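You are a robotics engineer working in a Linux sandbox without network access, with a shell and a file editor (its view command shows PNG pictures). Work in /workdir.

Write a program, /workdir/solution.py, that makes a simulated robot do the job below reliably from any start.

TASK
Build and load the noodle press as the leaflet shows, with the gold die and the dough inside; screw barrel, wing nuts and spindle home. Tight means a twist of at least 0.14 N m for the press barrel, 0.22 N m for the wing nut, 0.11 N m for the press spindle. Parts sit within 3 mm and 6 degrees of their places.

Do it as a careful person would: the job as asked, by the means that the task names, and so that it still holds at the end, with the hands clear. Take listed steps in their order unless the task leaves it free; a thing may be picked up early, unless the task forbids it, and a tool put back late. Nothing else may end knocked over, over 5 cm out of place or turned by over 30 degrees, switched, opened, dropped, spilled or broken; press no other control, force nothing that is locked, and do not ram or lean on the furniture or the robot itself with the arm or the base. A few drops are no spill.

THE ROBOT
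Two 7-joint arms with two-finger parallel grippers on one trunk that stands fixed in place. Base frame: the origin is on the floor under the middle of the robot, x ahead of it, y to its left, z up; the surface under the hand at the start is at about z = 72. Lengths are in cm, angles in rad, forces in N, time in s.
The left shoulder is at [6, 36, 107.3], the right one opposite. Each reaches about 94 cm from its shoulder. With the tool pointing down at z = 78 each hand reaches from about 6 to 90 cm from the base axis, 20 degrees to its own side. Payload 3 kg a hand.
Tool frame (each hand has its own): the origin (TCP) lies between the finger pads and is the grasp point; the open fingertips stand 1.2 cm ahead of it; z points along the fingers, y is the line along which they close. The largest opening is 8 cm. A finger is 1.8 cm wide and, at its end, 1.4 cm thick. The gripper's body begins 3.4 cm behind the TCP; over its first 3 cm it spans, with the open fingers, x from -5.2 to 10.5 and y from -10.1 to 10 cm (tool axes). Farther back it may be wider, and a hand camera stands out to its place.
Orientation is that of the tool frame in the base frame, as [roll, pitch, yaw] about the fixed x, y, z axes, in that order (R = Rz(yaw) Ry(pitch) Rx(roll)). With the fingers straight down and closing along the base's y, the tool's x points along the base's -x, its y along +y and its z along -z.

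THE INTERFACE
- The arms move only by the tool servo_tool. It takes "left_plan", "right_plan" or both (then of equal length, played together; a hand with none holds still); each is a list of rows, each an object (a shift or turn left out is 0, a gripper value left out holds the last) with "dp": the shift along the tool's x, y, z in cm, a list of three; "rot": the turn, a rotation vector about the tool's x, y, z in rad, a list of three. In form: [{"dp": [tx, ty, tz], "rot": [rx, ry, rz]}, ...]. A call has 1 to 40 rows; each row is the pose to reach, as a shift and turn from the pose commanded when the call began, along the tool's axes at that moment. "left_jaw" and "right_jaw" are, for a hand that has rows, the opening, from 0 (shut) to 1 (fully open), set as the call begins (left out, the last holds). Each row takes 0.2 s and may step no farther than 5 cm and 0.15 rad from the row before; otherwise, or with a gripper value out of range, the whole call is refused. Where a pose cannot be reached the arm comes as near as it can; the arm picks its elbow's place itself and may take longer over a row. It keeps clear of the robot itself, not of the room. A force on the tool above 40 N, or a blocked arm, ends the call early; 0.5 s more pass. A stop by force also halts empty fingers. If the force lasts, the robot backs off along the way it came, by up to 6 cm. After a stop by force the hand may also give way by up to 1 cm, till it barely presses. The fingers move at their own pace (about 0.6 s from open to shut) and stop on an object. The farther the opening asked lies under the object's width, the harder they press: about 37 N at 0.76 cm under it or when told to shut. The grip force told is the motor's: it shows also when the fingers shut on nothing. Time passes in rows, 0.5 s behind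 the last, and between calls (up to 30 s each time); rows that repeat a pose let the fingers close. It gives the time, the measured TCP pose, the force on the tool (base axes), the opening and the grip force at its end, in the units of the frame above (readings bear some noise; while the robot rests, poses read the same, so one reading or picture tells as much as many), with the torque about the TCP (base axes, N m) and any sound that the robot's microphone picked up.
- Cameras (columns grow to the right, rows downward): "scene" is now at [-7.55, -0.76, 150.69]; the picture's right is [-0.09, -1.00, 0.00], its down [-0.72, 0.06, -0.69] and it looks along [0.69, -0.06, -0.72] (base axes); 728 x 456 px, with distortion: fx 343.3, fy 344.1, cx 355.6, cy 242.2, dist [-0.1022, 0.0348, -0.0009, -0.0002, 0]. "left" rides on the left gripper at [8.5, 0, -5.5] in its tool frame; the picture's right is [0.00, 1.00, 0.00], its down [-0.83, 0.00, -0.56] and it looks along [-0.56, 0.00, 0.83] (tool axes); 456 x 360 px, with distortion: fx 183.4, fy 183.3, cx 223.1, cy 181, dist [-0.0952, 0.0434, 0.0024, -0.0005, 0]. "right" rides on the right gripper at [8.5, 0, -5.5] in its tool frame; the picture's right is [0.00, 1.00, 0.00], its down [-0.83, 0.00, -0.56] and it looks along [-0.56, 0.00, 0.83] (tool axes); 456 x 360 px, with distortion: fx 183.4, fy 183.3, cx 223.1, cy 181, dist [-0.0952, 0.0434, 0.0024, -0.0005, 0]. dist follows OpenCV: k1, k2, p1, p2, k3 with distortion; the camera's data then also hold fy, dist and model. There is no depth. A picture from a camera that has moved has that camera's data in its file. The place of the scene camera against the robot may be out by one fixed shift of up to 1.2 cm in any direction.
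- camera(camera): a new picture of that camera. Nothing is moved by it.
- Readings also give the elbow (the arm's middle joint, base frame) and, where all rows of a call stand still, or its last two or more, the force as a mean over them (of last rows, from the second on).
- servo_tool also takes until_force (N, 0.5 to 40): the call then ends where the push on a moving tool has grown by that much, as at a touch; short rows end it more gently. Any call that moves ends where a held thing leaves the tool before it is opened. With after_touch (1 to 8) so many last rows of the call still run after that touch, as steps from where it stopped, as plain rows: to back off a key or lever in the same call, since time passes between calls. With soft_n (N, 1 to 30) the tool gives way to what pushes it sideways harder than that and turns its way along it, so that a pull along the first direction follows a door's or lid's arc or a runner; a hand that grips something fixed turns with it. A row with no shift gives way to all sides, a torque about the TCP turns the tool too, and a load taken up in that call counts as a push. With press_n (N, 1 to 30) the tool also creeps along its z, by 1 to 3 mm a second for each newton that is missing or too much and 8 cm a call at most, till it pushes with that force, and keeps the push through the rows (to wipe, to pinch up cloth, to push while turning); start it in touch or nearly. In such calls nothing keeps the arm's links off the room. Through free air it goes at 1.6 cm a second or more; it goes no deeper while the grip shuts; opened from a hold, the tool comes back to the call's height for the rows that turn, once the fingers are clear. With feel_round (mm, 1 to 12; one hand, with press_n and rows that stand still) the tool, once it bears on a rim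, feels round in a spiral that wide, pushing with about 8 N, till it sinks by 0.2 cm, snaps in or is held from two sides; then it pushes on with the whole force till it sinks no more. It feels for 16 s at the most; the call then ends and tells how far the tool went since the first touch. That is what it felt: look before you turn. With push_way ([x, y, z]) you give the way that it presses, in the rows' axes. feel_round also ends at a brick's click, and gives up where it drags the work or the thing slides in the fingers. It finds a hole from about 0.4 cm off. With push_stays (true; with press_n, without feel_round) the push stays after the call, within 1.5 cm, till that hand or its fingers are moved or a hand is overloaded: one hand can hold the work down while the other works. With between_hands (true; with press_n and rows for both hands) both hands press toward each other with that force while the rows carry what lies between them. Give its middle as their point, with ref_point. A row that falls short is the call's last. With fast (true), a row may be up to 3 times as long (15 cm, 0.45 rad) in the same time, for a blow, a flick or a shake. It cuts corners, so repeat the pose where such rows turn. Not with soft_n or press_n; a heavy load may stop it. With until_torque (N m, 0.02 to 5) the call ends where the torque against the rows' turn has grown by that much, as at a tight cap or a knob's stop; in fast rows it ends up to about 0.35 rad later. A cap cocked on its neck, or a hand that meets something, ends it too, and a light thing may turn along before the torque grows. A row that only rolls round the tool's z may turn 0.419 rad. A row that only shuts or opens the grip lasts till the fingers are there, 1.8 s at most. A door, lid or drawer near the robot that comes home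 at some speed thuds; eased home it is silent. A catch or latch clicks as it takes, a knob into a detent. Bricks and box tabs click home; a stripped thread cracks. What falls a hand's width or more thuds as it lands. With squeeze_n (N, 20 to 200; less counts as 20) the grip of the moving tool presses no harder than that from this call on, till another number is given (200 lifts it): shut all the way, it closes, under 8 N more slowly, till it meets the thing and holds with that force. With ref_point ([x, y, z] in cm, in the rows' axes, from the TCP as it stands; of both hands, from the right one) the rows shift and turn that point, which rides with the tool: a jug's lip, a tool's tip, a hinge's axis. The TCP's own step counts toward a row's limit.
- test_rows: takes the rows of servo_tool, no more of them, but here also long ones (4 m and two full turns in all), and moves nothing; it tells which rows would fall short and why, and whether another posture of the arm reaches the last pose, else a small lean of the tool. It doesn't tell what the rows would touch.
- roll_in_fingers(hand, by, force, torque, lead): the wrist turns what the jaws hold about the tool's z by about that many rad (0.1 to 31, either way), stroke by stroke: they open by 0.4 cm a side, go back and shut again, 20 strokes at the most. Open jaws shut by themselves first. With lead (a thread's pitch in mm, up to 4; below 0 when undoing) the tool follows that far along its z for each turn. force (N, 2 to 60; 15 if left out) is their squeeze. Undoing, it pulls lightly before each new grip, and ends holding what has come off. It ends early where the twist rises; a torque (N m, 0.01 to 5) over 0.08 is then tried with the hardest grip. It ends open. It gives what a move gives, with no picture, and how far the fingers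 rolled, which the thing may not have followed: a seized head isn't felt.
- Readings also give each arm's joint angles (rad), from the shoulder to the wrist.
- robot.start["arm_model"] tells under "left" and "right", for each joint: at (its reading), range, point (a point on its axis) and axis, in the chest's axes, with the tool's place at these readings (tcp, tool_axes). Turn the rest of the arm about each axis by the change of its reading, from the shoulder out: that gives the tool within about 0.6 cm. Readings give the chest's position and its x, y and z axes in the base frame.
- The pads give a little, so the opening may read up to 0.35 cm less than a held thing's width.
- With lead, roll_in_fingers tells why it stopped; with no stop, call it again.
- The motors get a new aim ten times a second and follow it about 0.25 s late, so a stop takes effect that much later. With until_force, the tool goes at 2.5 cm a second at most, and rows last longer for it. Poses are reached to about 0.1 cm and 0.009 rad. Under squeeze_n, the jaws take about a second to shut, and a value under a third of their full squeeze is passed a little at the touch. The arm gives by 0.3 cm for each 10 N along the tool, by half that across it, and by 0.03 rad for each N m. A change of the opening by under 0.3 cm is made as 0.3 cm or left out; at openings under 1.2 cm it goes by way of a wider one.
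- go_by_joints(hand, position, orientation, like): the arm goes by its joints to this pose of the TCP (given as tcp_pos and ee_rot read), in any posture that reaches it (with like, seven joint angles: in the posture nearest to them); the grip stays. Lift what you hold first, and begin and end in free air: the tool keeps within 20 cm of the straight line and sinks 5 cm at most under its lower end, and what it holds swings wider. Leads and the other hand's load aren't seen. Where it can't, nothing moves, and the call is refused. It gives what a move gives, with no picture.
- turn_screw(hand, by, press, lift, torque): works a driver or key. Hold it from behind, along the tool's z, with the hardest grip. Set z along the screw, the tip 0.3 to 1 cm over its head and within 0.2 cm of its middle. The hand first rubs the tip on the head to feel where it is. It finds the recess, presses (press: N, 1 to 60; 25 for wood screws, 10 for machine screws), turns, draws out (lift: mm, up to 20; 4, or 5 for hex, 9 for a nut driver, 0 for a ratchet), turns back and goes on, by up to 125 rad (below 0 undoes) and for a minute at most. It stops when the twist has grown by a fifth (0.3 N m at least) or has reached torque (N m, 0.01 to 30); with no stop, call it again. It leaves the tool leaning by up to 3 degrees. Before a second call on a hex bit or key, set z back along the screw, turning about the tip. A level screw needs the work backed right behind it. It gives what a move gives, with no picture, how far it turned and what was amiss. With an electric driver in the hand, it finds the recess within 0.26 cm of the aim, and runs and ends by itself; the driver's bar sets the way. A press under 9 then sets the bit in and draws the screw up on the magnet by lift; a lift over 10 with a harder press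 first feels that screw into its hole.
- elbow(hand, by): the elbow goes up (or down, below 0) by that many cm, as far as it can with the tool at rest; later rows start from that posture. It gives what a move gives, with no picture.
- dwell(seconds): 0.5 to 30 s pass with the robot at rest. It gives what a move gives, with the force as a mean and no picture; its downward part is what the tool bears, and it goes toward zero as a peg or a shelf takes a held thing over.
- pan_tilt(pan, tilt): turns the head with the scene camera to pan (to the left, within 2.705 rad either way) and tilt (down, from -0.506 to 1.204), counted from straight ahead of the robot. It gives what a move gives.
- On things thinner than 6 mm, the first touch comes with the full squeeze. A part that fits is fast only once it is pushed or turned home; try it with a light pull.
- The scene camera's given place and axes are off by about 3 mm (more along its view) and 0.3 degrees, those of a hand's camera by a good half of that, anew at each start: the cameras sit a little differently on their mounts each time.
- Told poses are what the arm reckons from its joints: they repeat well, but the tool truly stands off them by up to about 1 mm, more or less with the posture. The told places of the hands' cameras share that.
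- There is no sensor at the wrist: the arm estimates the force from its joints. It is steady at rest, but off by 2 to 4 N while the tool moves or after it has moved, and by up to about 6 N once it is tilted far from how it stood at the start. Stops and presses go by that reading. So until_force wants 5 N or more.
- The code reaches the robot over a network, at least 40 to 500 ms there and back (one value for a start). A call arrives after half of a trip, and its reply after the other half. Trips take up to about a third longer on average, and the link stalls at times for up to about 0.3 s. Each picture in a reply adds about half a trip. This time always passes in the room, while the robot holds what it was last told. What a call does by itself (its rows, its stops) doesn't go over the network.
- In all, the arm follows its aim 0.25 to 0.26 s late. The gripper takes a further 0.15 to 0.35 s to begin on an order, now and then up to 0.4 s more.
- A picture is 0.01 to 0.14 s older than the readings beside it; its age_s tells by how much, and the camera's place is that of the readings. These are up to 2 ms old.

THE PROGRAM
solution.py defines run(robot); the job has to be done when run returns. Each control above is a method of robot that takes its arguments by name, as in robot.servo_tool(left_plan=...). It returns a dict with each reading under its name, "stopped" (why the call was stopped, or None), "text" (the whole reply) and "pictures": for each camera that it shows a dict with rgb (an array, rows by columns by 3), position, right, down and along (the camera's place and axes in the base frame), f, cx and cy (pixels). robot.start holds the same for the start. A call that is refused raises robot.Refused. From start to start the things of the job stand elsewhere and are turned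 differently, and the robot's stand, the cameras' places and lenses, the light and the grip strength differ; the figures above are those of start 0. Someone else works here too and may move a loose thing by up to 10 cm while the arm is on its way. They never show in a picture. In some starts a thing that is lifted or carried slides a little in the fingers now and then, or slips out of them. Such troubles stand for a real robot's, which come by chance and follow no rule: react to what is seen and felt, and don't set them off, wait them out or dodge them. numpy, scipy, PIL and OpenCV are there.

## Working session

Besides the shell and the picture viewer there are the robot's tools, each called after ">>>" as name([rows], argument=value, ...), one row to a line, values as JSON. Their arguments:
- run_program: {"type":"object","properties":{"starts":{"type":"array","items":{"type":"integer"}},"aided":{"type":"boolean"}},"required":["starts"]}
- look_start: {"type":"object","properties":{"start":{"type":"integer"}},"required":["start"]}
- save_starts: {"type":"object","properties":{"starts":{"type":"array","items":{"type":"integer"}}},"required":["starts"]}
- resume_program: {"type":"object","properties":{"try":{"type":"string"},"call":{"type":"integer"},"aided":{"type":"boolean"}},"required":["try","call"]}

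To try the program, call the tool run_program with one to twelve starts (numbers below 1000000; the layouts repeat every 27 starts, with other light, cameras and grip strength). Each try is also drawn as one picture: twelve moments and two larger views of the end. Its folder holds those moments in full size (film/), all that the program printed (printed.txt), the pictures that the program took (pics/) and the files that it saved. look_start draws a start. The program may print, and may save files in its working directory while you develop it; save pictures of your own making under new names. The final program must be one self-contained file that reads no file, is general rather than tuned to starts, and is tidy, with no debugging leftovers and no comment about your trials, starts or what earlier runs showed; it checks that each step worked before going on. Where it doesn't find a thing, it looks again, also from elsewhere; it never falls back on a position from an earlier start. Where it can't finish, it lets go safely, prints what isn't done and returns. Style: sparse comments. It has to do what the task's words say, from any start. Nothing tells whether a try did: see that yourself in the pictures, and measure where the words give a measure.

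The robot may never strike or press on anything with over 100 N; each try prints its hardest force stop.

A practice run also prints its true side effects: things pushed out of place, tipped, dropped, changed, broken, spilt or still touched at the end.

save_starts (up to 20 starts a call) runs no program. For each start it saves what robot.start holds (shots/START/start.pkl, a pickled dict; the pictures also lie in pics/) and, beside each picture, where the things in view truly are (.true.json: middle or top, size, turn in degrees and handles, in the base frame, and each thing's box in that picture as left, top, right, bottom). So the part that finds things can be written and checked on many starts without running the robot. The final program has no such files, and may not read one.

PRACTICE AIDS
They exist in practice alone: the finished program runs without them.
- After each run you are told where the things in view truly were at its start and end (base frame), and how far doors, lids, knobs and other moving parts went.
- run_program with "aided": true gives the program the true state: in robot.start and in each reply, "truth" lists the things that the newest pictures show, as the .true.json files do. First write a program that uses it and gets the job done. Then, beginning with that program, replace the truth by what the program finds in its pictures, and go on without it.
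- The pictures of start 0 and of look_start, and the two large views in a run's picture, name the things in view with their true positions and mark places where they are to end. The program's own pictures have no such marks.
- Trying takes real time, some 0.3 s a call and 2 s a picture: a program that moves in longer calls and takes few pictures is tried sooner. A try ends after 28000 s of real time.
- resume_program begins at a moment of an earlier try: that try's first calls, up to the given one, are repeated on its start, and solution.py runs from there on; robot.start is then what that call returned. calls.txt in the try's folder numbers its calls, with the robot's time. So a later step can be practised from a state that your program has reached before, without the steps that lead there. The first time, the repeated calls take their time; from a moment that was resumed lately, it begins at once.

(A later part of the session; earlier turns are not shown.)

```bash
cd /workdir && cat src/75_handling.py
```

```text
# ---------------------------------------------------------------- taking and putting down

LIGHT_GRIP, FIRM_GRIP, FULL_GRIP = 20, 28, 200
AWKWARD = 16
# Heights above the seat: where the part first meets it, under which the part counts as in, and how deep it is led.
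# feel: how wide to feel round where it catches, in mm
Descent = namedtuple('Descent', 'rim entered deepest feel')


def adapted(move, before, part):
    """The move for the part as it really lies, or None if it has to be planned again."""
    axis = 2 if part.kind in ROUND else slice(0, 3)
    choices = before @ spin(np.array([0, np.pi]))
    before = min(choices, key=lambda T: np.abs(T[:3, axis] - part.T[:3, axis]).max())
    if move.grasp.cost > 9 or np.abs(before[:3, axis] - part.T[:3, axis]).max() > 0.06 or norm(before[:3, 3] - part.p) > 0.5:
        return None
    change = rotvec(part.T @ inv(before)) * Z if part.kind not in ROUND else swing(before[:3, 2], part.T[:3, 2]) * Z
    return move._replace(grasp=move.grasp._replace(T=pose(part.p, turn(change)) @ pose(-before[:3, 3]) @ move.grasp.T))


def take(cell, part, plan, depth=0):
    """Plans a move, checks it from near by and lifts the part. Returns the move, or None if nothing was lifted."""
    move = plan(cell.obstacles(part))
    if clear_way(cell, part, plan, move, depth):
        return None
    for attempt in range(4):
        before, seen_from = part.T, move.grasp
        if not cell.inspect(part, seen_from):
            return None
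        move = adapted(move, before, part) or plan(cell.obstacles(part))
        if move is None:
            return None
        if attempt or move.grasp.hand == seen_from.hand:
            note('move', part.kind, move.cost, part, move.grasp.hand, move.grasp.hold, move.place is not None and move.place[:3, 3])
            grip(cell, part, move.grasp)
            return move


def pinch_dough(hand, standing_up):
    """Closes till the fingers just bear on the dough; an opening far under its width would dent it."""
    for attempt, width in enumerate([2.82, 2.81, 2.8, 2.78, *np.arange(2.75, 2.2, -0.06)]):
        hand.line(hand.T @ spin(0.2 * (standing_up and attempt in (1, 3))), jaw=3.5 + 0.04 * (attempt % 3), squeeze_n=LIGHT_GRIP)
        hand.set_jaw(width)
        forces = [hand.reading('grasp_force')]
        for _ in range(2):
            hand.wait()
            forces.append(hand.reading('grasp_force'))
        note('pinch', 'dough', width, None, hand.opening, *forces)
        if np.mean(forces[1:]) > 0.55 and min(forces[1:]) > 0.25 and hand.opening < 2.87:
            return
    raise Trouble('the fingers did not feel the dough')


def grip(cell, part, grasp):
    hand = cell.hands[grasp.hand]
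    part.tried_grasps.append(grasp.T)
    hand.go(shifted(grasp.T, 5 * Z), grasp.opening)
    for force in (6, 8, 10):
        touched = hand.touch_down(grasp.T, force, 0.45)
        if hand.p[2] < grasp.T[2, 3] + 0.4:
            break
    else:
        raise Trouble(f'the fingers did not get down beside the {part.kind}')
    if touched and tip_room(grasp.T, (grasp.opening, grasp.hold.width), cell.obstacles()) < 0.3:
        hand.rise(0.1)
    if part.kind == 'dough':
        pinch_dough(hand, standing(part))
    else:
        hand.set_jaw(0, squeeze_n=LIGHT_GRIP if part.kind == 'cup' else FULL_GRIP)
    note('grip', part.kind, hand.opening, None, hand.reading('grasp_force'), hand.p - grasp.T[:3, 3])
    if abs(hand.opening - grasp.hold.width) > 0.6:
        hand.set_jaw(max(grasp.opening, hand.opening + 0.5))
        raise Trouble(f'the fingers did not close on the {part.kind} as planned')
    in_hand = inv(hand.T) @ grasp.T @ grasp.in_hand
    in_hand[1, 3] = grasp.in_hand[1, 3]
    if part.p[2] > 80 and 'force' in (hand.line(shifted(hand.T, 0.6 * Z), 0.15, until_force=14) or ''):
        hand.set_jaw(grasp.opening)
        raise Trouble(f'the {part.kind} does not come off')
    hand.load, hand.grasp = Thing(part.kind, in_hand), grasp
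    cell.loose.remove(part)
    hand.line(shifted(hand.T, 4.5 * Z), 1.5)
    hand.check_hold()
    if part.kind == 'dough' and not still_holds(cell, hand):
        raise Trouble('the dough slipped out of the fingers')


def still_holds(cell, hand):
    return hand.feels_load() and (hand.load.kind != 'dough' or cell.follow_load(hand, hand.look()) > LEAST_SCORE['dough'])


def release(hand, opening):
    """Lets go, withdraws upward and returns the part as it was left."""
    part = hand.held
    hand.set_jaw(opening)
    hand.load = None
    hand.rise(5)
    return part


def put_down(cell, hand, place):
    kind, resting = hand.load.kind, place @ hand.grasp.in_hand
    if kind == 'spindle' and resting[2, 2] > 0.9:
        return stand_in_block(cell, hand, resting)
    place = shifted(place, max(0, resting[2, 3] - (place @ hand.load.T)[2, 3]) * Z * (kind == 'dough'))
    hand.go(shifted(place, 2 * Z))
    for force in (5.5, 7.5):
        hand.touch_down(shifted(place, (0 if kind == 'dough' else -0.3) * Z), force, 0.3)
        if hand.p[2] < place[2, 3] + 0.3:
            break
    part = laid_flat(release(hand, hand.grasp.opening), cell.obstacles())
    part.T[2, 3] -= footing(part, cell.obstacles()) * (kind in BARS)
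    cell.loose.append(part)
    return part


def upright_at(T, p):
    return pose(p, turn(swing(T[:3, 2], Z)) @ T[:3, :3])


def stand_in_block(cell, hand, resting):
    block = cell.known('block')
    for _ in range(3):
        hand.go(shifted(upright_at(resting, block.p + 3.3 * Z) @ inv(hand.load.T), 4.6 * Z))
        view = hand.look()
        cell.follow_load(hand, view)
        result = fit(block, [view], [*cell.obstacles(block), hand.held], [0.2, 0.2, 0.06, 0, 0, 0.01])
        note('block', 'block', result.share, result.thing, result.sight)
        block.T[:2, 3] = result.thing.p[:2]
        seat = upright_at(resting, block.p + 3.3 * Z)
        if lower(hand, seat, Descent(2.6, 1.6, 0.0, 7)):
            release(hand, hand.grasp.opening)
            cell.loose.append(Thing('spindle', seat))
            return cell.loose[-1]
    raise Trouble('the spindle did not go into its block')


def lower(hand, seat, descent):
    """Lowers the held part into its seat, feeling round where it catches. True if it went in."""
    goal = seat @ inv(hand.load.T)
    hand.settle(shifted(goal, (descent.rim + 0.4) * Z))
    for attempt in range(4):
        hand.touch_down(shifted(goal, descent.deepest * Z), 6 + attempt, 0.2 if hand.p[2] - goal[2, 3] < 4 else 0.4)
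        hand.check_hold()
        note('lower', hand.load.kind, hand.p[2] - goal[2, 3], hand.held, hand.reading('contact_force'))
        if hand.p[2] - goal[2, 3] < descent.entered:
            return True
        if descent.feel:
            found = hand.feel_round(descent.feel)
            hand.check_hold()
            note('felt', hand.load.kind, hand.p[2] - goal[2, 3], hand.held, hand.p - goal[:3, 3], hand.reading('contact_force'))
            if not found and attempt:
                break
            if found and hand.p[2] - goal[2, 3] < descent.entered + 0.25:
                return True
            goal[:2, 3] = hand.p[:2] if found else goal[:2, 3]
    return False


def bring(cell, kind, stud):
    """Gets a part into a hand, held so that it can be seated."""
    part, moves = None, 0
    for _ in range(9):
        targets = seats(kind, cell.stand, stud)
        if part not in cell.loose:
            part = nearest_loose(cell, kind, targets[0, :3, 3])
        hands = seating_hands(kind, targets, cell.obstacles(part))
        move = take(cell, part, lambda world: plan_step(part, world, hands, targets, leeway=10 * moves))
        if move and move.place is None:
            return cell.hands[move.grasp.hand]
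        if move:
            part, moves = put_down(cell, cell.hands[move.grasp.hand], move.place), moves + 1
    raise Trouble(f'the {kind} could not be taken the right way')


def nearest_loose(cell, kind, point):
    if not any(t.kind == kind for t in cell.loose):
        cell.mirages = []
        cell.survey()
    if not any(t.kind == kind for t in cell.loose):
        raise Trouble(f'the {kind} was not found')
    return min((t for t in cell.loose if t.kind == kind), key=lambda t: norm(t.p - point))


def ease(part, world):
    """The cost of the best grasp there is."""
    return min([g.cost for g in any_grasps(part, world)[:1]] + [99])


def move_aside(cell, part, keep_free=(), depth=0):
    """Puts the part down where it is easy to take once the press is built."""
    future = [*finished_press(cell.stand), *keep_free]
    hands = seating_hands(part.kind, seats(part.kind, cell.stand, np.sign((inv(cell.stand.T) @ part.T)[0, 3]) * POST
                                           * (part.kind == 'nut')), cell.fixed + [cell.stand])
    for _ in range(5):
        move = take(cell, part, lambda world: plan_step(part, world, hands, None, future), depth)
        if move:
            put_down(cell, cell.hands[move.grasp.hand], move.place)
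        if move or part not in cell.loose:
            return
    raise Trouble(f'the {part.kind} could not be moved aside')


def lies_on(upper, part):
    hull = carry(part.T, part.shape.hull)
    above = np.c_[hull[hull[:, 2] > part.p[2]] + 0.7 * Z, np.zeros((hull[:, 2] > part.p[2]).sum())]
    return upper.p[2] > part.p[2] and clearance(above[None], [upper])[0] < 0


def clear_way(cell, part, plan, move, depth):
    """Moves what hinders the plan for the part: another part, or the stand while it is bare. True if it did so."""
    others = [t for t in cell.loose if t is not part and t.kind != 'ribbon die'] if depth < 2 else []
    keep_free = [Thing('elbow room', pose(part.p))]
    for other in others:
        if lies_on(other, part):
            move_aside(cell, other, keep_free, depth + 1)
            return True
    if move and move.grasp.cost < AWKWARD + 6 * (part.kind == 'nut'):
        return False
    if not cell.built and depth < 2 and ease(part, [*cell.fixed, cell.stand]) >= AWKWARD and make_room(cell, part, depth):
        return True
    near = [t for t in others if not move or norm(t.p - part.p) < t.shape.radius + part.shape.radius + 8]
    plans = [(plan(cell.obstacles(part, other)), other) for other in near]
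    freed, other = min((p for p in plans if p[0]), key=lambda p: p[0].cost + 5 * (p[1].kind in BARS), default=(None, None))
    if freed and (not move or freed.grasp.cost < move.grasp.cost - 8):
        if freed.place is not None:
            resting = freed.place @ freed.grasp.in_hand
            keep_free += [Thing(part.kind, resting), Thing('elbow room', pose(resting[:3, 3]))]
        move_aside(cell, other, keep_free, depth + 1)
        return True
    if not move and not (part.kind in BARS and drag_nearer(cell, part)):
        raise Trouble(f'there is no way to take the {part.kind}')
    return not move


def drag_nearer(cell, bar):
    plan = plan_drag(bar, cell.obstacles(bar))
    if plan is None:
        return False
    hand = cell.hands[plan[0]]
    hand.go(shifted(plan[1], 4 * Z), 0)
    thing, score = cell.locate(bar, [hand.look()], 2.5)
    note('drag', bar.kind, score, thing)
    if score >= LEAST_SCORE[bar.kind]:
        bar.T = thing.T
        _, start, end = plan_drag(bar, cell.obstacles(bar)) or plan
        hand.go(shifted(start, 2 * Z))
        hand.touch_down(shifted(start, -0.7 * Z), 6, 0.2)
        note('hook', bar.kind, hand.p[2] - start[2, 3], None, hand.reading('contact_force'))
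        hand.line(shifted(end, (hand.p[2] - start[2, 3]) * Z), 0.4, press_n=8, push_way=list(map(float, -hand.T[2, :3])))
        note('hooked', bar.kind, hand.p[2] - start[2, 3], None, hand.reading('contact_force'))
        hand.rise(5)
    cell.loose.remove(bar)
    if not cell.search_near(bar.kind, bar.p, 10):
        cell.survey()
    return True


def make_room(cell, part=None, depth=0):
    """Slides the stand to a better place, or first moves a part that is in its way. True if it did either."""
    world = cell.obstacles()
    move = plan_shift(cell.stand, cell.home, world, part)
    beside = [t for t in cell.loose if t is not part and t.kind != 'ribbon die'
              and clearance(np.r_[t.p, t.shape.radius][None], [cell.stand]) < 3]
    for other in beside if depth < 2 and (move is None or move.cost > AWKWARD) else ():
        freed = plan_shift(cell.stand, cell.home, [t for t in world if t is not other], part)
        if freed and freed.cost < (move.cost - 6 if move else np.inf):
            move_aside(cell, other, [Thing('stand', freed.place @ freed.grasp.in_hand)], depth + 1)
            return True
    if move:
        shift_stand(cell, move)
    return move is not None


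def shift_stand(cell, move):
    hand = cell.hands[move.grasp.hand]
    hand.go(shifted(move.grasp.T, 6 * Z), move.grasp.opening)
    cell.follow_stand([hand.look()], cell.obstacles())
    start = cell.stand.T @ inv(move.grasp.in_hand)
    hand.settle(shifted(start, 5 * Z), 0.1)
    for force in (8, 10):
        hand.touch_down(start, force, 0.45)
        if hand.p[2] < start[2, 3] + 0.5:
            break
    else:
        raise Trouble('the fingers did not get down beside the post')
    hand.set_jaw(0, squeeze_n=FULL_GRIP)
    hand.line(shifted(start, 1.2 * Z), 0.4)
    hand.line(shifted(move.place, 1.2 * Z), 0.5)
    hand.line(shifted(hand.T, (start[2, 3] - hand.p[2]) * Z), 0.3)
    note('shift', 'stand', hand.opening, None, hand.reading('contact_force'), hand.p - move.place[:3, 3], move.place[:3, 3] - start[:3, 3])
    cell.stand.T = move.place @ move.grasp.in_hand
    hand.set_jaw(move.grasp.opening + 1)
    hand.rise(6)
    cell.follow_stand(cell.look_at(cell.stand.p + 6 * Z, 2, [hand.name]), cell.obstacles(), 1.5)


def prepare(cell):
    """Fetches the parts that the built press would shut in, and brings the stand into reach of the hands."""
    if not cell.stand:
        cell.survey()
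    for _ in range(12):
        bare = [*cell.fixed, cell.stand]
        shut_in = next((t for t in cell.loose if t.kind != 'ribbon die'
                        and clearance(np.r_[t.p, t.shape.radius + 10][None], [cell.stand]) < 3
                        and ease(t, bare + finished_press(cell.stand) * (t.kind not in ('cup', 'bridge')))
                        > max(AWKWARD - 4, ease(t, cell.fixed) + 6)), None)
        if shut_in:
            move_aside(cell, shut_in)
        elif stand_strain(cell.stand) < 3 and displacement(cell.stand.T, cell.home) < 1.07 or not make_room(cell):
            return
```

```bash
cd /workdir && cat src/80_steps.py; cat tmp/dev.py; cat tmp/mkdev.sh; cat tmp/sub.py
```

```text
# ---------------------------------------------------------------- the steps of the leaflet

DESCENTS = {
    'cup': Descent(0.4, 0.6, -0.3, 0), 'bridge': Descent(11.7, 0.6, -0.3, 3), 'die': Descent(0.6, 0.35, 0.1, 3),
    'barrel': Descent(1.1, 0.9, 0.2, 0), 'dough': Descent(4.8, 4.2, 3.8, 0), 'piston': Descent(1.6, 0.9, 0.25, 0),
    'yoke': Descent(2.7, 0.5, -0.3, 3), 'nut': Descent(1.5, 1.1, 0.4, 5), 'spindle': Descent(2.0, 1.4, 0.45, 4)}
# turn, travel: how far the part turns and sinks at the least; rise: the TCP above it; opening, jaw: to wind back and to drive it
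Thread = namedtuple('Thread', 'tight turn travel rise opening jaw pace options')
THREADS = {
    'barrel': Thread(0.14, 18, 0.2, 2.75, 5.0, 0, 0.3, dict(squeeze_n=FIRM_GRIP, until_torque=0.55)),
    'nut': Thread(0.22, 44, 0.7, 0.42, 4.7, 1.9, 0.4, dict(squeeze_n=FIRM_GRIP, until_torque=0.8)),
    'spindle': Thread(0.11, 28, 0.6, 2.7, 5.2, 0, 0.25, dict(squeeze_n=LIGHT_GRIP, until_torque=0.5, press_n=3))}
TWIST_MARGIN = 0.25
# the half-open fingers drive a nut's wings like a fork: the wings' lag behind them as a stroke begins and ends
FORK_LAG = (0.25, 0.66)


def sweep(hand, p, opening, world):
    """The widest range of yaws in which the hand can turn about the vertical through p, from its anticlockwise end."""
    side = SIDES[hand.name]
    yaws = np.sort(np.arctan2(p[1] + 36 * side, p[0] - 6) - side * np.linspace(*ROLL_RANGE, 108))[::-1]
    cost = strain(hand.name, tool(p, yaws), opening, world)
    runs = [list(run) for free, run in itertools.groupby(range(len(yaws)), lambda i: cost[i] < cost.min() + 14) if free]
    if not runs:
        raise Trouble('the hand cannot turn over the press')
    longest = max(runs, key=len)
    return yaws[longest[0]], yaws[longest[-1]]


def choose_seat(cell, hand, stud):
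    kind = hand.load.kind
    targets = seats(kind, cell.stand, stud)
    T = targets @ inv(hand.load.T)
    cost = seat_strain(hand.name, hand.load.T, hand.grasp.hold.width, targets, cell.obstacles())
    roll = posture(hand.name, T)[1]
    if kind in ('nut', 'spindle'):
        cost += 3 * SIDES[hand.name] * roll
    else:
        cost += 0.5 * np.abs(roll - hand.roll)
    if not np.isfinite(cost.min()):
        raise Trouble(f'the {kind} cannot be brought to its place')
    return cost.argmin()


def seat(cell, hand, stud):
    """Carries the held part over its place, measures both there and lowers it. Returns the pose of the seat."""
    kind, choice = hand.load.kind, choose_seat(cell, hand, stud)
    descent = DESCENTS[kind]

    def goal():
        return seats(kind, cell.stand, stud)[choice] @ inv(hand.load.T)

    for attempt in range(4):
        expected = goal()
        hand.go(shifted(expected, (descent.rim + 2) * Z))
        view = hand.look()
        if cell.follow_load(hand, view) < LEAST_SCORE[kind] / 2:
            raise Trouble(f'the {kind} is not in the fingers as it was taken')
        cell.follow_stand([view], [*cell.obstacles(), hand.held])
        if (attempt or norm((goal() - expected)[:3, 3]) < 0.35) and lower(hand, goal() @ hand.load.T, descent):
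            return goal() @ hand.load.T
    raise Trouble(f'the {kind} did not go into its place')


def twirl(hand, angle, pace, jaw=None, at=None, **options):
    """Turns the hand clockwise about its own axis, once the fingers have moved and it stands at the point."""
    waits = 2 * (jaw is not None or at is not None)
    angles = np.r_[np.zeros(waits), np.linspace(0, angle, int(np.ceil(abs(angle) / pace)) + 1)[1:]]
    shift = np.zeros(3) if at is None else carry(inv(hand.T), at[None])[0]
    return hand.send([shift] * len(angles), np.outer(angles, Z), jaw, **options) if len(angles) else None


def wind_back(hand, point, yaw, opening):
    twirl(hand, hand.yaw - yaw, 0.4, opening, point)
    hand.settle(tool(point, yaw), 0.13)


def resists(hand, twist):
    """Grips and turns on in small steps; true once the part stands against this twist."""
    hand.set_jaw(0)
    before = -np.inf
    for _ in range(7):
        twirl(hand, 0.03, 0.1)
        note('more', 'screw', hand.twist, None, hand.opening, hand.reading('grasp_force'), twist)
        if hand.twist > twist or min(hand.twist, before) > twist - 0.09:
            return True
        before = hand.twist
    return False


def start_thread(cell, hand, nut):
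    """Turns the nut by the tips of its wings with a light push, so that the thread takes."""
    last = sweep(hand, nut.p + 0.3 * Z, THREADS['nut'].opening, cell.obstacles(nut))[1]
    twirl(hand, max(hand.yaw - last - 0.3, 0), 0.4, press_n=4, squeeze_n=LIGHT_GRIP)
    nut.T = pose(nut.p) @ spin(hand.yaw + np.pi / 2)


def screw(cell, hand, part):
    """Turns the part stroke by stroke; true once it is tight."""
    thread, forked = THREADS[part.kind], part.kind == 'nut'
    first, last = sweep(hand, part.p + thread.rise * Z, thread.opening, cell.obstacles(part))
    note('sweep', part.kind, first, None, last)
    turned, idle = 0.0, [0.0]
    while turned < 1.7 * thread.turn:
        centre = part.p + (thread.rise + thread.travel * max(0, 1 - turned / thread.turn)) * Z
        start = first - (first - heading(part.T) + FORK_LAG[0]) % np.pi * forked
        wind_back(hand, centre, start, thread.opening)
        tight = thread.tight + TWIST_MARGIN + np.median(idle)
        if turned > thread.turn and resists(hand, tight):
            return True
        stopped = twirl(hand, hand.yaw - last - 0.22, thread.pace, thread.jaw, **thread.options)
        note('stroke', part.kind, turned, None, hand.twist, hand.opening, hand.reading('grasp_force'), (stopped or '')[15:60], hand.p - part.p, hand.reading('contact_force'))
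        turned += max(start - hand.yaw - np.ptp(FORK_LAG) * forked, 1)
        part.T = pose(part.p) @ spin(hand.yaw + FORK_LAG[1])
        if not stopped:
            idle.append(hand.twist)
        elif 'torque' in stopped and resists(hand, tight):
            return True
    return False


STEPS = [('cup', 0), ('bridge', 0), ('die', 0), ('barrel', 0), ('dough', 0), ('piston', 0), ('yoke', 0),
         ('nut', -POST), ('nut', POST), ('spindle', 0)]


def is_near(part, place, height):
    off = part.p - place
    return norm(off[:2]) < (0.2 if part.kind == 'cup' else 0.35) and abs(off[2]) < height and part.up[2] > 0.99


def sits_right(cell, part, views):
    cell.follow_stand(views, cell.obstacles())
    if part.kind == 'dough':
        return cell.dough_is_in(views)
    turns = np.outer([-0.35, 0.35], np.eye(6)[5]) * (part.kind in THREADS)
    thing = best_fit(part, turns, views, cell.obstacles(part), [0.3, 0.3, 0.2, 0.03, 0.03, 0.2]).thing
    note('seated', part.kind, rating(thing, views, []), thing, thing.p - part.p)
    return rating(thing, views, []) > (0.68 if part.kind == 'die' else 0.35) and is_near(thing, part.p, 0.3)


def reach_for(cell, part, stud):
    """Brings a hand down around a part that is on its thread."""
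    world, thread = cell.obstacles(part), THREADS[part.kind]
    hand = cell.hands[seating_hands(part.kind, seats(part.kind, cell.stand, stud), world)[0]]
    centre = part.p + (thread.rise + thread.travel) * Z
    goal = tool(centre, np.mean(sweep(hand, centre, thread.opening, world)))
    hand.go(shifted(goal, 5 * Z), thread.opening + 0.6)
    if hand.touch_down(goal, 9, 0.4):
        raise Trouble(f'the fingers did not get down beside the {part.kind}')
    return hand


def install(cell, kind, stud):
    place = seats(kind, cell.stand, stud)[0]
    part = next((t for t in cell.built + cell.loose if t.kind == kind and is_near(t, place[:3, 3], 0.55)), None)
    if part is None:
        hand = bring(cell, kind, stud)
        part, hand.load = Thing(kind, seat(cell, hand, stud)), None
        cell.built.append(part)
        if kind == 'nut':
            start_thread(cell, hand, part)
    else:
        if part in cell.loose:
            cell.loose.remove(part)
            cell.built.append(part)
        part.T = place @ spin((heading(part.T) - heading(place)) * (kind == 'nut'))
        if kind not in THREADS:
            return
        hand = reach_for(cell, part, stud)
    tight = kind not in THREADS or screw(cell, hand, part)
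    hand.set_jaw(THREADS[kind].opening if kind in THREADS else min(hand.grasp.hold.width + 1.0, hand.grasp.hold.opening))
    hand.rise(6)
    if not (sits_right(cell, part, [hand.look()]) or sits_right(cell, part, cell.look_at(part.p + Z, 2, [hand.name]))):
        cell.built.remove(part)
        cell.look_for(hand, Thing(kind, shifted(part.T, (5 if kind == 'dough' else 1.5) * Z)))
        raise Trouble(f'the {kind} is not in its place')
    if not tight:
        raise Trouble(f'the {kind} is not tight')


def set_aside(cell, hand):
    grasp = hand.grasp
    taken = Thing(hand.load.kind, grasp.T @ grasp.in_hand)
    move = plan_move(taken, cell.obstacles(), [grasp], standing(taken))
    put_down(cell, hand, move.place if move else grasp.T)


def recover(cell, thoroughly):
    """Leaves the hands empty and in free air, and finds out where things are now."""
    for hand in cell.hands.values():
        if hand.load and still_holds(cell, hand):
            set_aside(cell, hand)
        elif hand.load:
            part, hand.load = hand.held, None
            hand.set_jaw(hand.grasp.opening)
            hand.rise(np.clip(part.p[2] + 9 - hand.p[2], 3, 9) if part.p[2] < 85 else 2)
            cell.look_for(hand, part)
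        elif not hand.parked:
            if hand.reading('grasp_force') > 1:
                hand.set_jaw(hand.opening + 1)
            hand.rise(np.clip(98 - hand.p[2], 0, 5))
    if thoroughly:
        cell.survey()


def persist(cell, name, action):
    """Tries a step until it works; false if it will not."""
    for attempt in range(7):
        try:
            if attempt:
                recover(cell, attempt in (3, 5))
            action()
            return True
        except (Trouble, cell.robot.Refused) as trouble:
            print(f'{name}: {trouble}')
    return False


def withdraw(cell):
    for hand in cell.hands.values():
        try:
            if hand.load:
                hand.touch_down(shifted(hand.T, (TABLE + 1.5 - hand.p[2]) * Z), 8, 0.5)
                release(hand, hand.grasp.opening)
            if not hand.parked:
                hand.park()
        except (Trouble, cell.robot.Refused) as trouble:
            print(f'the {hand.name} hand could not withdraw: {trouble}')


def run(robot):
    cell = Cell(robot)
    to_do = list(STEPS)
    if persist(cell, 'preparation', lambda: prepare(cell)) or cell.stand:
        while to_do and persist(cell, to_do[0][0], lambda: install(cell, *to_do[0])):
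            to_do.pop(0)
    withdraw(cell)
    print('Not done: ' + ', '.join(kind for kind, _ in to_do) if to_do else 'The press is built and loaded.')


# ---- development only
import pickle, time, traceback
NAMES={'press bridge':'bridge','round-hole die':'die','ribbon die':'ribbon die','noodle cup':'cup','noodle dough roll':'dough','piston':'piston','press yoke':'yoke','press barrel':'barrel','wing nut':'nut','press spindle':'spindle','press stand':'stand','noodle press kit board':'board'}
_print=print
_LOG=open('log.txt','w')
def log(*a): _print(*a,file=_LOG,flush=True)
def print(*a): log('!!',*a); _print(*a)
DEV=dict(log=[],truth=[],cell=None,calls=0)
np.set_printoptions(precision=2,suppress=True,linewidth=200)
def tl(r):
    T=r.get('truth') or []
    return T['things'] if isinstance(T,dict) else T
class Spy:
    def __init__(s,robot): s._r=robot; s.start=robot.start; s.Refused=robot.Refused
    def __getattr__(s,n):
        f=getattr(s._r,n)
        def g(**k):
            DEV['calls']+=1
            r=f(**k)
            if n!='camera':
                hs=[h for h in SIDES if h+'_plan' in k or k.get('hand')==h]
                DEV.setdefault('readings',[]).append(dict(call=DEV['calls'],name=n,time=r['time'],stopped=r.get('stopped'),opts={a:(len(b) if a.endswith('_plan') else b) for a,b in k.items()},hand=hs[0] if hs else None,
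                    **({a:r[hs[0]+'_'+a] for a in ('tcp_pos','ee_rot','joint angles','elbow','contact_force','ft_torque','opening','grasp_force')} if hs else {})))
            if n=='camera': DEV['last']=r
            elif r.get('stopped') and 'as much as was asked' not in r['stopped']: log('   > stop:',r['stopped'][:200])
            elif 'out of reach' in r.get('text',''): log('   >',[x[:200] for x in r['text'].split('\n') if 'out of reach' in x])
            if 'heard' in r.get('text',''): log('   >',[x[:100] for x in r['text'].split('\n') if 'heard' in x])
            return r
        return g
_look=Hand.look
def look(s):
    v=_look(s); L=tl(DEV['last']); p=dict(v.picture); p['png']=cv2.imencode('.png',p.pop('rgb'))[1]
    for t in L:
        DEV['truth']=[o for o in DEV['truth'] if o['name']!=t['name'] or (t['name']=='wing nut' and any(o is q for q in L))]+[t]
    DEV['log'].append(dict(hand=s.name,pic=p,truth=L,T=s.T,opening=s.opening,call=DEV['calls'],notes=[],lens=s.lens.__dict__,
        world=[(t.kind,t.T.copy()) for t in s.cell.obstacles()],load=s.load and (s.load.kind,s.load.T.copy())))
    return v
Hand.look=look
def note(tag,kind,value,thing=None,*more):
    out='%4d #%d v%d %s %s %.2f'%(DEV['cell'].reply['time'],DEV['calls'],len(DEV['log'])-1,tag,kind,value)
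    if thing is not None:
        out+=' %s t%.0f'%(thing.p,np.degrees(np.arccos(np.clip(thing.T[2,2],-1,1))))
        if kind in BARS+('stand',): out+=' y%.1f'%np.degrees(heading(thing.T))
        T=[t for t in DEV['truth'] if NAMES.get(t['name'])==kind]
        if T and tag not in('lower','felt','move'):
            t=min(T,key=lambda t:norm(thing.p-t['centre'])); e=thing.p-t['centre']
            out+=' ERR %s t%d'%(e[:2] if kind=='stand' else e,t.get('tilt',-1))+(' y%d'%t.get('yaw',0) if kind in BARS+('stand','nut','spindle') else '')
        if DEV['log']: DEV['log'][-1]['notes'].append((tag,kind,thing.T.copy()))
    log(out,*[('%.2f'%m if isinstance(m,float) else 'hold%s'%((m.anchor,m.width,m.use),) if isinstance(m,Hold) else m) for m in more])
_init=Cell.__init__
def init(s,robot): _init(s,robot); DEV['cell']=s
Cell.__init__=init
_run=run
def run(robot):
    try: _run(Spy(robot))
    except Exception: print(traceback.format_exc()[-1500:])
    pickle.dump(DEV['log'],open('log.pkl','wb')); pickle.dump(DEV.get('readings'),open('readings.pkl','wb'))
    _print('end at %d s'%DEV['cell'].reply['time'])
_install=install
def install(cell,kind,stud):
    pack=lambda L:[(t.kind,t.T.copy()) for t in L]
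    DEV.setdefault('states',{})[DEV['calls']]=dict(step=(kind,stud),fixed=pack(cell.fixed),built=pack(cell.built),loose=pack(cell.loose),stand=cell.stand.T.copy(),home=cell.home,
        hands={n:(h.parked,dict(h.lens.__dict__)) for n,h in cell.hands.items()})
    pickle.dump(DEV['states'],open('states.pkl','wb'))
    log('== %s at call %d'%(kind,DEV['calls']))
    return _install(cell,kind,stud)
cd /workdir; cat src/[0-8]*.py tmp/dev.py $1 > solution.py; python3 -m pyflakes solution.py 2>/dev/null; python3 -c "import ast;ast.parse(open('solution.py').read())"
def sub(f,a,b,n=1):
    f='/workdir/'+f if f.startswith(('tmp','src')) else f
    s=open(f).read(); assert s.count(a)>=1,(f,a)
    if n==1: assert s.count(a)==1,(f,a,s.count(a))
    open(f,'w').write(s.replace(a,b))
G0,SH,B,P,V,F,H,C,G,S=['src/'+x for x in '10_geometry.py 20_shapes.py 30_body.py 40_planning.py 50_view.py 55_find.py 60_hand.py 70_cell.py 75_handling.py 80_steps.py'.split()]
```

```bash
cd /workdir && ls runs | tail -30 | tr '\n' ' '; for s in 8 16 19 25; do echo "=== $s"; cat runs/039_start$s/printed.txt | cut -c1-200; done; cat tmp/dry.py; cat tmp/droptest.py; cat tmp/dryall.sh
```

```text
036_start4 036_start8 037_start10 037_start12 037_start14 037_start15 037_start16 037_start18 037_start4 037_start8 038_start10 038_start14 038_start15 038_start16 038_start18 038_start20 038_start4 038_start8 039_start1 039_start10 039_start11 039_start16 039_start17 039_start19 039_start2 039_start21 039_start25 039_start33 039_start4 039_start8 === 8
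barrel: the barrel slipped in the fingers
yoke: the yoke could not be taken the right way
yoke: the yoke could not be taken the right way
yoke: the yoke could not be taken the right way
yoke: the yoke slipped in the fingers
yoke: the yoke is not in its place
yoke: there is no way to take the yoke
yoke: there is no way to take the yoke
Not done: yoke, nut, nut, spindle
end at 2002 s
=== 16
bridge: the bridge slipped in the fingers
barrel: the barrel slipped in the fingers
dough: the dough slipped out of the fingers
nut: the fingers did not close on the nut as planned
nut: there is no way to take the nut
nut: there is no way to take the nut
nut: there is no way to take the nut
nut: there is no way to take the nut
nut: there is no way to take the nut
nut: there is no way to take the nut
Not done: nut, nut, spindle
end at 808 s
=== 19
preparation: the nut slipped in the fingers
preparation: there is no way to take the nut
preparation: there is no way to take the nut
yoke: the yoke slipped in the fingers
nut: the nut slipped in the fingers
nut: there is no way to take the nut
nut: there is no way to take the nut
nut: the fingers did not close on the nut as planned
nut: the nut was not found
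nut: the nut was not found
nut: the nut was not found
nut: the nut was not found
nut: the nut was not found
nut: the nut was not found
nut: the nut was not found
Not done: nut, spindle
end at 1946 s
=== 25
nut: the nut slipped in the fingers
nut: the nut slipped in the fingers
nut: there is no way to take the nut
nut: there is no way to take the nut
nut: the nut was not found
nut: the nut was not found
nut: the nut was not found
nut: the nut was not found
Not done: nut, spindle
end at 1286 s
# kinematic dry run of the whole logic on true layouts
import sys,time,traceback
exec(open('/workdir/tmp/data.py').read())
np.set_printoptions(precision=1,suppress=True,linewidth=200)
OUT=[]
def fmt(T): return '(%.0f,%.0f)'%(T[0,3],T[1,3])
def note(tag,kind,value,thing=None,*more):
    if tag=='move': OUT.append('%s%s:%s%.0f%s'%(kind,fmt(thing.T),more[0][0],value,'' if more[2] is False else '>(%.0f,%.0f)'%tuple(more[2][:2])))
    if tag=='shift': OUT.append('SHIFT%s'%more[-1][:2])
    if tag=='sweep': OUT.append('[%.1f]'%(value-more[0]))
class Refused(Exception): pass
class Fake:
    Refused=Refused
    def __init__(s):
        s.T={'left':tool([57.5,18.6,104.2],0.),'right':tool([55,-26,104.3],0.)}; s.o={'left':8,'right':8}; s.t=0; s.tw=0; s.roll={h:posture(h,s.T[h])[1] for h in s.T}; s.start=s.reply(); s.tw=0
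    def reply(s):
        r=dict(stopped=None,time=s.t)
        for h,T in s.T.items():
            r.update({h+'_tcp_pos':T[:3,3].copy(),h+'_ee_rot':Rotation.from_matrix(T[:3,:3]).as_euler('xyz'),h+'_opening':s.o[h],h+'_grasp_force':20,h+'_contact_force':[0,0,0],h+'_ft_torque':[0,0,s.tw],h+'_joint angles':[0]*6+[float(posture(h,T)[1])]})
        return r
    def servo_tool(s,**k):
        for h in s.T:
            if h+'_plan' in k:
                rows=k[h+'_plan']; assert 1<=len(rows)<=40,len(rows)
                P=pose([r['dp'] for r in rows],turn(np.array([r['rot'] for r in rows]))); Q=np.concatenate([np.eye(4)[None],P]); d=inv(Q[:-1])@Q[1:]
                w=rotvec(d); only=(norm(d[:,:3,3])<1e-6)&(norm(w[:,:2])<1e-6)
                if (norm(d[:,:3,3])>5).any() or (norm(w)>np.where(only,0.419,0.15)).any(): OUT.append('REFUSED %.2f %.2f'%(norm(d[:,:3,3]).max(),norm(w).max()))
                sp=posture(h,s.T[h]@P)[0].min()
                if sp<-0.6: OUT.append('reach%.1f'%sp)
                s.tw=1.0*(len(rows)==1 and abs(rows[0]['rot'][2]-0.03)<1e-6)
                s.T[h]=s.T[h]@P[-1]; s.t+=0.8+0.2*len(rows)
                if h+'_jaw' in k: s.o[h]=8*k[h+'_jaw'] or WIDTH[0]
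        return s.reply()
WIDTH=[1]
def drag_nearer(cell,bar):
    pl=plan_drag(bar,cell.obstacles(bar)); OUT.append('DRAG %s'%(pl and (pl[0],pl[1][:3,3],pl[1][:3,2],pl[1][:3,0],pl[2][:3,3]),))
    if not pl: return False
    h=cell.hands[pl[0]]; h.go(shifted(pl[1],4*Z),0); h.go(shifted(pl[1],2*Z)); h.line(pl[2]); h.rise(5)
    hole=min(carry(bar.T,np.array([[-7,0,0],[7,0,0.]])),key=lambda p:norm(p-pl[1][:3,3])); d=pl[2][:3,3]-pl[1][:3,3]; piv=bar.p-(hole-bar.p)*.6
    bar.T=pose(hole+d,turn(swing(unit(across(hole-piv,Z)),unit(across(hole+d-piv,Z)))))@pose(-hole)@bar.T; bar.T=pose([*bar.p[:2],73.2])@spin(heading(bar.T)); return True
_grip=grip
def pinch_dough(hand,s): hand.set_jaw(2.78)
def grip(cell,part,grasp): WIDTH[0]=grasp.hold.width; return _grip(cell,part,grasp)
Hand.look=lambda s:None
Cell.locate=lambda s,part,views,within:(part,1)
Cell.follow_stand=lambda *a:1
Cell.follow_load=lambda *a:1
sits_right=lambda *a:True
fit=lambda t,*a,**k:Fit(t,1,100)
def survey(s):
    if s.stand: raise SystemError('survey')
    s.overview_=[h.go(aimed(np.array([*LOOKOUTS[h.name][-1][:2],105]),0,.33),8) for h in sorted(s.hands.values(),key=lambda h:h.name)]
    s.fixed=[t for t in W if t.kind in FIXED[:4]]; s.stand=[t for t in W if t.kind=='stand'][0]; s.home=s.stand.T.copy(); s.loose=[t for t in W if t.kind not in FIXED]; C[0]=s
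Cell.survey=survey
_print=print
def print(*a): OUT.append('!!'+' '.join(map(str,a)))
C=[None]
def layout(s):
    L=[]
    for f in glob.glob(f'/workdir/shots/{s}/pics/000_*.true.json'):
        T=json.load(open(f)); L.append(dict(truth=T['things'] if isinstance(T,dict) else T))
    for f in glob.glob(f'/workdir/runs/03[012]_start{s+27}/log.pkl'): L+=pickle.load(open(f,'rb'))[:8]
    L=all_truth(L); exec(open('/workdir/tmp/truthcell.py').read(),globals())
    return from_truth(L)
if __name__=='__main__':
  for s in (map(int,sys.argv[1:]) if sys.argv[1:] else range(27)):
    W=layout(s); OUT.clear(); t0=time.time(); r=Fake()
    try: run(r)
    except Exception as e: OUT.append('EXC '+traceback.format_exc()[-500:] if not isinstance(e,SystemError) else 'needs survey')
    _print(s,'y0 %.0f'%C[0].home[1,3],'off',(C[0].stand.p-C[0].home[:3,3])[:2],'%.0fdeg'%np.degrees(heading(C[0].stand.T)-heading(C[0].home)),'%.0fs cpu %.0fs'%(r.t,time.time()-t0),' '.join(OUT),flush=True)
import sys,time
sys.argv,ARGS=sys.argv[:1],sys.argv[1:]
__name__='x'
exec(open('/workdir/tmp/dry.py').read())
W0=layout(6)
def state(kind,stud):
    fixed=[t for t in W0 if t.kind in FIXED[:4]]; stand=Thing('stand',[t for t in W0 if t.kind=='stand'][0].T.copy())
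    i=STEPS.index((kind,stud))
    if i>3: stand.T=stand.T@spin(-0.1)
    built=[Thing(k,seats(k,stand,s)[0]) for k,s in STEPS[:i]]
    return fixed,stand,built
def drops(kind,stud,n,rests=None):
    rng=np.random.default_rng(1); fixed,stand,built=state(kind,stud); world=fixed+[stand]+built
    while n:
        up,h,_=(rests or RESTS[kind])[rng.integers(len(rests or RESTS[kind]))]
        xy=stand.p[:2]+rng.uniform([-11,-16],[14,16])
        T=spin(rng.uniform(0,6.3))@pose(R=turn(swing(unit(np.array(up,float)),Z))); T[:3,3]=[*xy,floor_height(np.r_[xy,0][None],world)[0]+h]
        t=Thing(kind,T); pts=carry(T,t.shape.points)
        if clearance(np.c_[pts,np.zeros(len(pts))][None],[w for w in world])[0]<-0.12: continue
        n-=1; yield t,world,stand
for kind,stud in [s for s in STEPS if s[0] in ARGS and s[1]<=0]:
    out=[];t0=time.time()
    for t,world,stand in drops(kind,stud,40):
        targets=seats(kind,stand,stud); hands=seating_hands(kind,targets,world)
        m=plan_step(t,world,hands,targets)
        d=t.p-stand.p
        out.append((m.cost if m else -1,'(%.0f,%.0f)t%.0f'%(d[0],d[1],np.degrees(np.arccos(t.up[2])))))
    _print(kind,'%.0fs'%(time.time()-t0),'none:',len([1 for c,s in out if c<0]),sorted(s for c,s in out if c<0),'hard:',['%s:%.0f'%(s,c) for c,s in out if c>40],flush=True)
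cd /workdir; export OMP_NUM_THREADS=1 OPENBLAS_NUM_THREADS=1
python3 tmp/dry.py 0 2 4 6 8 10 12 14 16 18 20 22 24 26 > tmp/p1.txt 2>&1 &
python3 tmp/dry.py 1 3 5 7 9 11 13 15 17 19 21 25 > tmp/p2.txt 2>&1; wait
```

```bash
cd /workdir && cat tmp/findtest.py tmp/dl.py; grep -c . runs/039_start*/log.txt; grep -h "!!" runs/03[5-9]_start*/log.txt | cut -c1-90 | sort | uniq -c | sort -rn | head -50
```

```text
exec(open('/workdir/tmp/data.py').read())
import time
ORDER=['stand','bridge','yoke','cup','piston','die','spindle','ribbon die','barrel','dough','nut','nut']
def err(f,W):
    t=min([w for w in W if w.kind==f.kind],key=lambda w:norm(w.p-f.p))
    ax=np.degrees(np.arccos(np.clip(f.T[:3,2]@t.T[:3,2],-1,1)))
    if f.kind in BARS+('stand','board','leaflet'): ax=max(ax,np.degrees(np.arccos(min(1,abs(f.T[:3,0]@t.T[:3,0])))))
    return norm(f.p-t.p),ax
for s in sys.argv[1:]:
    run,s=s.split(':') if ':' in s else ('032',s)
    L=load(int(s),run); W=from_truth(all_truth(L[:8])); t0=time.time(); V,lens=views_of(L); V=V[:8]
    b,sc=find('board',V,[]); K=furnishings(b); out=[]
    for k in ORDER:
        if k=='bridge':
            lf=find_leaflet(V,K); K+=lf; out.append('leaf %.1f/%.0f'%err(lf[0],W) if lf else '!!noleaf')
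        f,sc=find(k,V,K)
        if f is None: out.append(k+' NONE'); continue
        e=err(f,W); g,sc2=find(k,V,K+[f]) if k in('die','dough','barrel','nut','spindle','ribbon die') and not(k=='nut' and not any(t.kind=='nut' for t in K)) else (None,0)
        K+=[f]*int(sc>.4)
        if k in('die','dough','barrel','nut','spindle','ribbon die') or e[0]>.3 or e[1]>8: out.append(('!!' if e[0]>.3 or e[1]>8 else '')+'%s %.2f/%.0f s%.2f'%(k[:4],*e,sc)+('>%.2f'%sc2 if g else ''))
    print(s,' '.join(out),'t%.0f'%(time.time()-t0),flush=True)
exec(open('/workdir/tmp/data.py').read())
np.set_printoptions(precision=2,suppress=True,linewidth=200)
def dload(d):
    L=pickle.load(open(f'/workdir/runs/{d}/log.pkl','rb')); V=[]
    for e in L:
        e['pic']['rgb']=cv2.imdecode(e['pic']['png'],1); lens=Lens(); lens.__dict__.update(e['lens'])
        V.append(View(e['pic'],e['T'],e['opening'],lens)); e['W']=[Thing(*t) for t in e['world']]
    return L,V
def show(d,idx,cols=3,scale=1.0):
    L,V=dload(d); sheet([cv2.resize(V[i].picture['rgb'][::-1,::-1],None,fx=scale,fy=scale,interpolation=cv2.INTER_CUBIC) for i in idx],cols)
runs/039_start1/log.txt:320
runs/039_start10/log.txt:304
runs/039_start11/log.txt:282
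runs/039_start16/log.txt:258
runs/039_start17/log.txt:313
runs/039_start19/log.txt:447
runs/039_start2/log.txt:293
runs/039_start21/log.txt:297
runs/039_start25/log.txt:366
runs/039_start33/log.txt:262
runs/039_start4/log.txt:281
runs/039_start8/log.txt:389
     18 !! nut: the nut could not be taken the right way
     14 !! The press is built and loaded.
     13 !! nut: there is no way to take the nut
     12 !! preparation: there is no way to take the nut
     12 !! nut: the arm did not get there
     12 !! dough: the dough slipped out of the fingers
     11 !! nut: the nut was not found
      8 !! nut: the nut slipped in the fingers
      7 !! yoke: the fingers did not close on the yoke as planned
      7 !! spindle: the fingers did not get down beside the spindle
      6 !! nut: the fingers did not close on the nut as planned
      4 !! Not done: nut, spindle
      3 !! yoke: the yoke could not be taken the right way
      3 !! preparation: the fingers did not get down beside the barrel
      3 !! barrel: the arm did not get there
      2 !! yoke: there is no way to take the yoke
      2 !! yoke: the yoke slipped in the fingers
      2 !! spindle: the spindle slipped in the fingers
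      2 !! preparation: the fingers did not get down beside the nut
      2 !! die: the die slipped in the fingers
      2 !! bridge: the bridge slipped in the fingers
      2 !! barrel: the barrel slipped in the fingers
      2 !! Not done: yoke, nut, nut, spindle
      2 !! Not done: nut, nut, spindle
      1 !! yoke: the yoke is not in its place
      1 !! preparation: the nut slipped in the fingers
      1 !! preparation: the fingers did not close on the spindle as planned
      1 !! preparation: the arm was stopped: stopped in row 8 (right hand): the force on the tool 
      1 !! piston: the fingers did not close on the piston as planned
      1 !! dough: the dough is not in the fingers as it was taken
      1 !! cup: the cup slipped in the fingers
      1 !! barrel: the fingers did not close on the barrel as planned
      1 !! Traceback (most recent call last):
      1 !! Not done: spindle
      1 !! Not done: dough, piston, yoke, nut, nut, spindle
```

```bash
cd /workdir && grep -v "stroke\|more screw\|survey\|again" runs/039_start25/log.txt | awk '/== nut/{f=1} f' | cut -c1-190 | head -90
```

```text
== nut at call 250
   > ['right hand out of reach, approached as far as the arm can: row 1']
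 465 #252 v43 elbow right 0.57 0.27
 465 #253 v44 look nut 0.85 [63.81  6.38 73.42] t90 ERR [ 0.01 -0.02  0.02] t90 y11
 467 #255 v45 look nut 0.86 [63.79  6.34 73.42] t90 ERR [-0.01 -0.06  0.02] t90 y11
 467 #255 v45 both nut 0.85 [63.8   6.35 73.42] t90 ERR [-0.   -0.05  0.02] t90 y11
 467 #255 v45 move nut 4.32 [63.8   6.35 73.42] t90 right hold((0, 0, -0.25), 1.56, '') [61.73  5.93 73.92]
 480 #258 v45 grip nut 1.49 41.30 [-0.02 -0.03 -0.03]
 495 #266 v46 look nut 0.89 [61.84  5.77 73.42] t90 ERR [0.04 0.07 0.02] t90 y11
 497 #268 v47 look nut 0.95 [61.85  5.73 73.42] t90 ERR [0.05 0.03 0.02] t90 y11
 497 #268 v47 both nut 0.91 [61.84  5.74 73.42] t90 ERR [0.04 0.04 0.02] t90 y11
 497 #268 v47 move nut 14.64 [61.84  5.74 73.42] t90 right hold((0, 0, 0.75), 3.7, 'tip up') [61.22  5.79 74.76]
 504 #271 v47 grip nut 3.58 40.90 [0.02 0.01 0.  ]
   > stop: stopped in row 3 (right hand): the held thing left the tool; the commanded pose is now the measured one
!! nut: the nut slipped in the fingers
 510 #276 v48 lost nut 0.79 [60.84  4.86 73.42] t90 ERR [0.04 0.06 0.02] t90 y28 [np.float64(0.7868807397609138)]
== nut at call 276
 513 #278 v49 look nut 0.79 [60.78  4.87 73.42] t90 ERR [-0.02  0.07  0.02] t90 y28
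 516 #280 v50 look nut 0.85 [60.81  4.84 73.42] t90 ERR [0.01 0.04 0.02] t90 y28
 516 #280 v50 both nut 0.82 [60.81  4.85 73.42] t90 ERR [0.01 0.05 0.02] t90 y28
 516 #280 v50 move nut 14.81 [60.81  4.85 73.42] t90 right hold((0, 0, 0.75), 3.7, 'tip up') [59.91  5.74 74.76]
 523 #283 v50 grip nut 3.55 39.90 [0.03 0.06 0.03]
   > ['right hand out of reach, approached as far as the arm can: row 1']
 530 #286 v50 elbow right -0.71 -0.30
 543 #292 v51 look nut 0.84 [59.95  5.87 73.65] t0 ERR [-0.05  0.07  0.05] t0 y105
 545 #294 v52 look nut 0.85 [59.93  5.9  73.65] t0 ERR [-0.07  0.1   0.05] t0 y105
 545 #294 v52 both nut 0.84 [59.93  5.89 73.65] t0 ERR [-0.07  0.09  0.05] t0 y105
 545 #294 v52 move nut 0.00 [59.93  5.89 73.65] t0 left hold((0, 0, 0), 3.8, 'seat') False
   > ['left hand out of reach, approached as far as the arm can: row 1']
 552 #297 v52 elbow left 0.76 0.31
 558 #299 v52 grip nut 3.72 40.80 [0.07 0.03 0.1 ]
   > ['left hand out of reach, approached as far as the arm can: row 1']
 566 #303 v52 elbow left -0.32 -0.32
 566 #304 v53 held nut 0.74 [78.25  3.55 93.88] t1 ERR [-0.15 -0.25  0.18] t1 y-15 35.12 [0.35 0.05 0.1 ] 0.76
 566 #304 v53 stand stand 0.77 [77.2  -3.02 72.6 ] t0 y-98.0 ERR [-0.2  -0.02] t0 y82 50.99
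   > ['left hand out of reach, approached as far as the arm can: row 1']
 568 #306 v53 elbow left -0.31 -0.31
 568 #307 v54 held nut 0.77 [78.16  3.97 93.93] t1 ERR [-0.14 -0.23  0.13] t1 y-16 38.13 [-0.04  0.02  0.  ] 0.76
 568 #307 v54 stand stand 0.80 [77.17 -3.01 72.6 ] t0 y-98.0 ERR [-0.23 -0.01] t0 y82 49.91
 572 #309 v54 lower nut 1.63 [78.17  3.98 92.08] t0 [-0.4, 0.7, 3.5]
 576 #310 v54 felt nut 0.91 [78.18  3.78 91.36] t0 [ 0.04 -0.15  0.91] [-0.3, 0.5, 2.0]
 580 #311 v54 sweep nut 1.43 -3.87
   > stop: stopped in row 11 (left hand): the torque grew by the amount asked; the commanded pose is now the measured one
 669 #342 v55 stand stand 0.74 [77.19 -3.04 72.62] t0 y-97.6 ERR [-0.21 -0.04] t0 y82 135.10
 669 #342 v55 seated nut 0.55 [78.33  3.91 90.5 ] t0 ERR [ 0.03 -0.09  0.1 ] t0 y-140 [0.21 0.02 0.05]
== nut at call 342
 677 #345 v56 look nut 0.78 [ 73.23 -15.89  73.42] t90 ERR [0.03 0.01 0.02] t90 y-24
 679 #347 v57 look nut 0.74 [ 73.2  -15.89  73.42] t90 ERR [-0.    0.01  0.02] t90 y-24
 679 #347 v57 both nut 0.76 [ 73.22 -15.89  73.42] t90 ERR [0.02 0.01 0.02] t90 y-24
 679 #347 v57 move nut 15.61 [ 73.22 -15.89  73.42] t90 right hold((0, 0, 0.75), 3.7, 'tip up') [66.41 -4.36 74.76]
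 687 #350 v57 grip nut 3.58 40.90 [-0.02 -0.03  0.08]
   > stop: stopped in row 12 (right hand): the held thing left the tool; the commanded pose is now the measured one
!! nut: the nut slipped in the fingers
 695 #355 v58 lost nut 0.00 [0]
   > ['right hand out of reach, approached as far as the arm can: row 1']
 699 #357 v58 elbow right -0.45 -0.07
 701 #360 v60 closely nut 0.54 [ 80.31 -11.69  74.57] t89 ERR [ 5.21 -0.69 -0.23] t90 y-62
== nut at call 360
   > ['right hand out of reach, approached as far as the arm can: row 1']
 711 #362 v60 elbow right 0.31 0.31
 711 #363 v61 look nut 0.11 [81.25 -9.72 74.62] t90 ERR [ 6.15  1.28 -0.18] t90 y-62
 711 #363 v61 wide nut 0.12 [81.43 -8.71 74.5 ] t123 ERR [ 6.33  2.29 -0.3 ] t90 y-62
   > ['right hand out of reach, approached as far as the arm can: row 1']
 715 #365 v61 elbow right 0.31 0.31
 715 #366 v62 look nut 0.15 [ 82.22 -11.87  74.06] t110 ERR [ 7.12 -0.87 -0.74] t90 y-62
 715 #366 v62 wide nut 0.58 [86.5  -1.88 73.33] t122 ERR [11.4   9.12 -1.47] t90 y-62
!! nut: there is no way to take the nut
== nut at call 367
!! nut: there is no way to take the nut
   > ['left hand out of reach, approached as far as the arm can: row 1']
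 735 #379 v66 elbow left 0.78 0.44
   > ['left hand out of reach, approached as far as the arm can: row 1']
 738 #382 v67 elbow left 0.37 -0.01
   > ['left hand out of reach, approached as far as the arm can: row 1']
 763 #391 v71 elbow left 0.40 0.26
 763 #392 v72 closely nut 0.05 [87.71  7.45 73.3 ] t123 ERR [  9.41   3.45 -17.1 ] t0 y-139
 769 #396 v74 closely nut 0.03 [86.48 13.36 73.42] t90 ERR [  8.18   9.36 -16.98] t0 y-139
 783 #402 v76 closely nut 0.06 [88.24 -5.86 73.62] t10 ERR [13.14  5.14 -1.18] t90 y-62
   > ['left hand out of reach, approached as far as the arm can: row 1']
 798 #407 v77 elbow left 0.36 0.15
 798 #408 v78 closely nut 0.03 [88.26  4.2  73.37] t125 ERR [  9.96   0.2  -17.03] t0 y-139
   > ['right hand out of reach, approached as far as the arm can: row 1']
 811 #413 v79 elbow right 0.27 0.27
 811 #414 v80 closely nut 0.08 [87.81 -3.85 73.3 ] t123 ERR [12.71  7.15 -1.5 ] t90 y-62
 823 #419 v82 closely nut 0.06 [86.93 16.07 73.3 ] t123 ERR [  8.63  12.07 -17.1 ] t0 y-139
== nut at call 419
   > ['left hand out of reach, approached as far as the arm can: row 1']
 830 #423 v83 elbow left -0.46 -0.33
   > ['right hand out of reach, approached as far as the arm can: row 1']
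 843 #431 v86 elbow right 0.81 0.46
```

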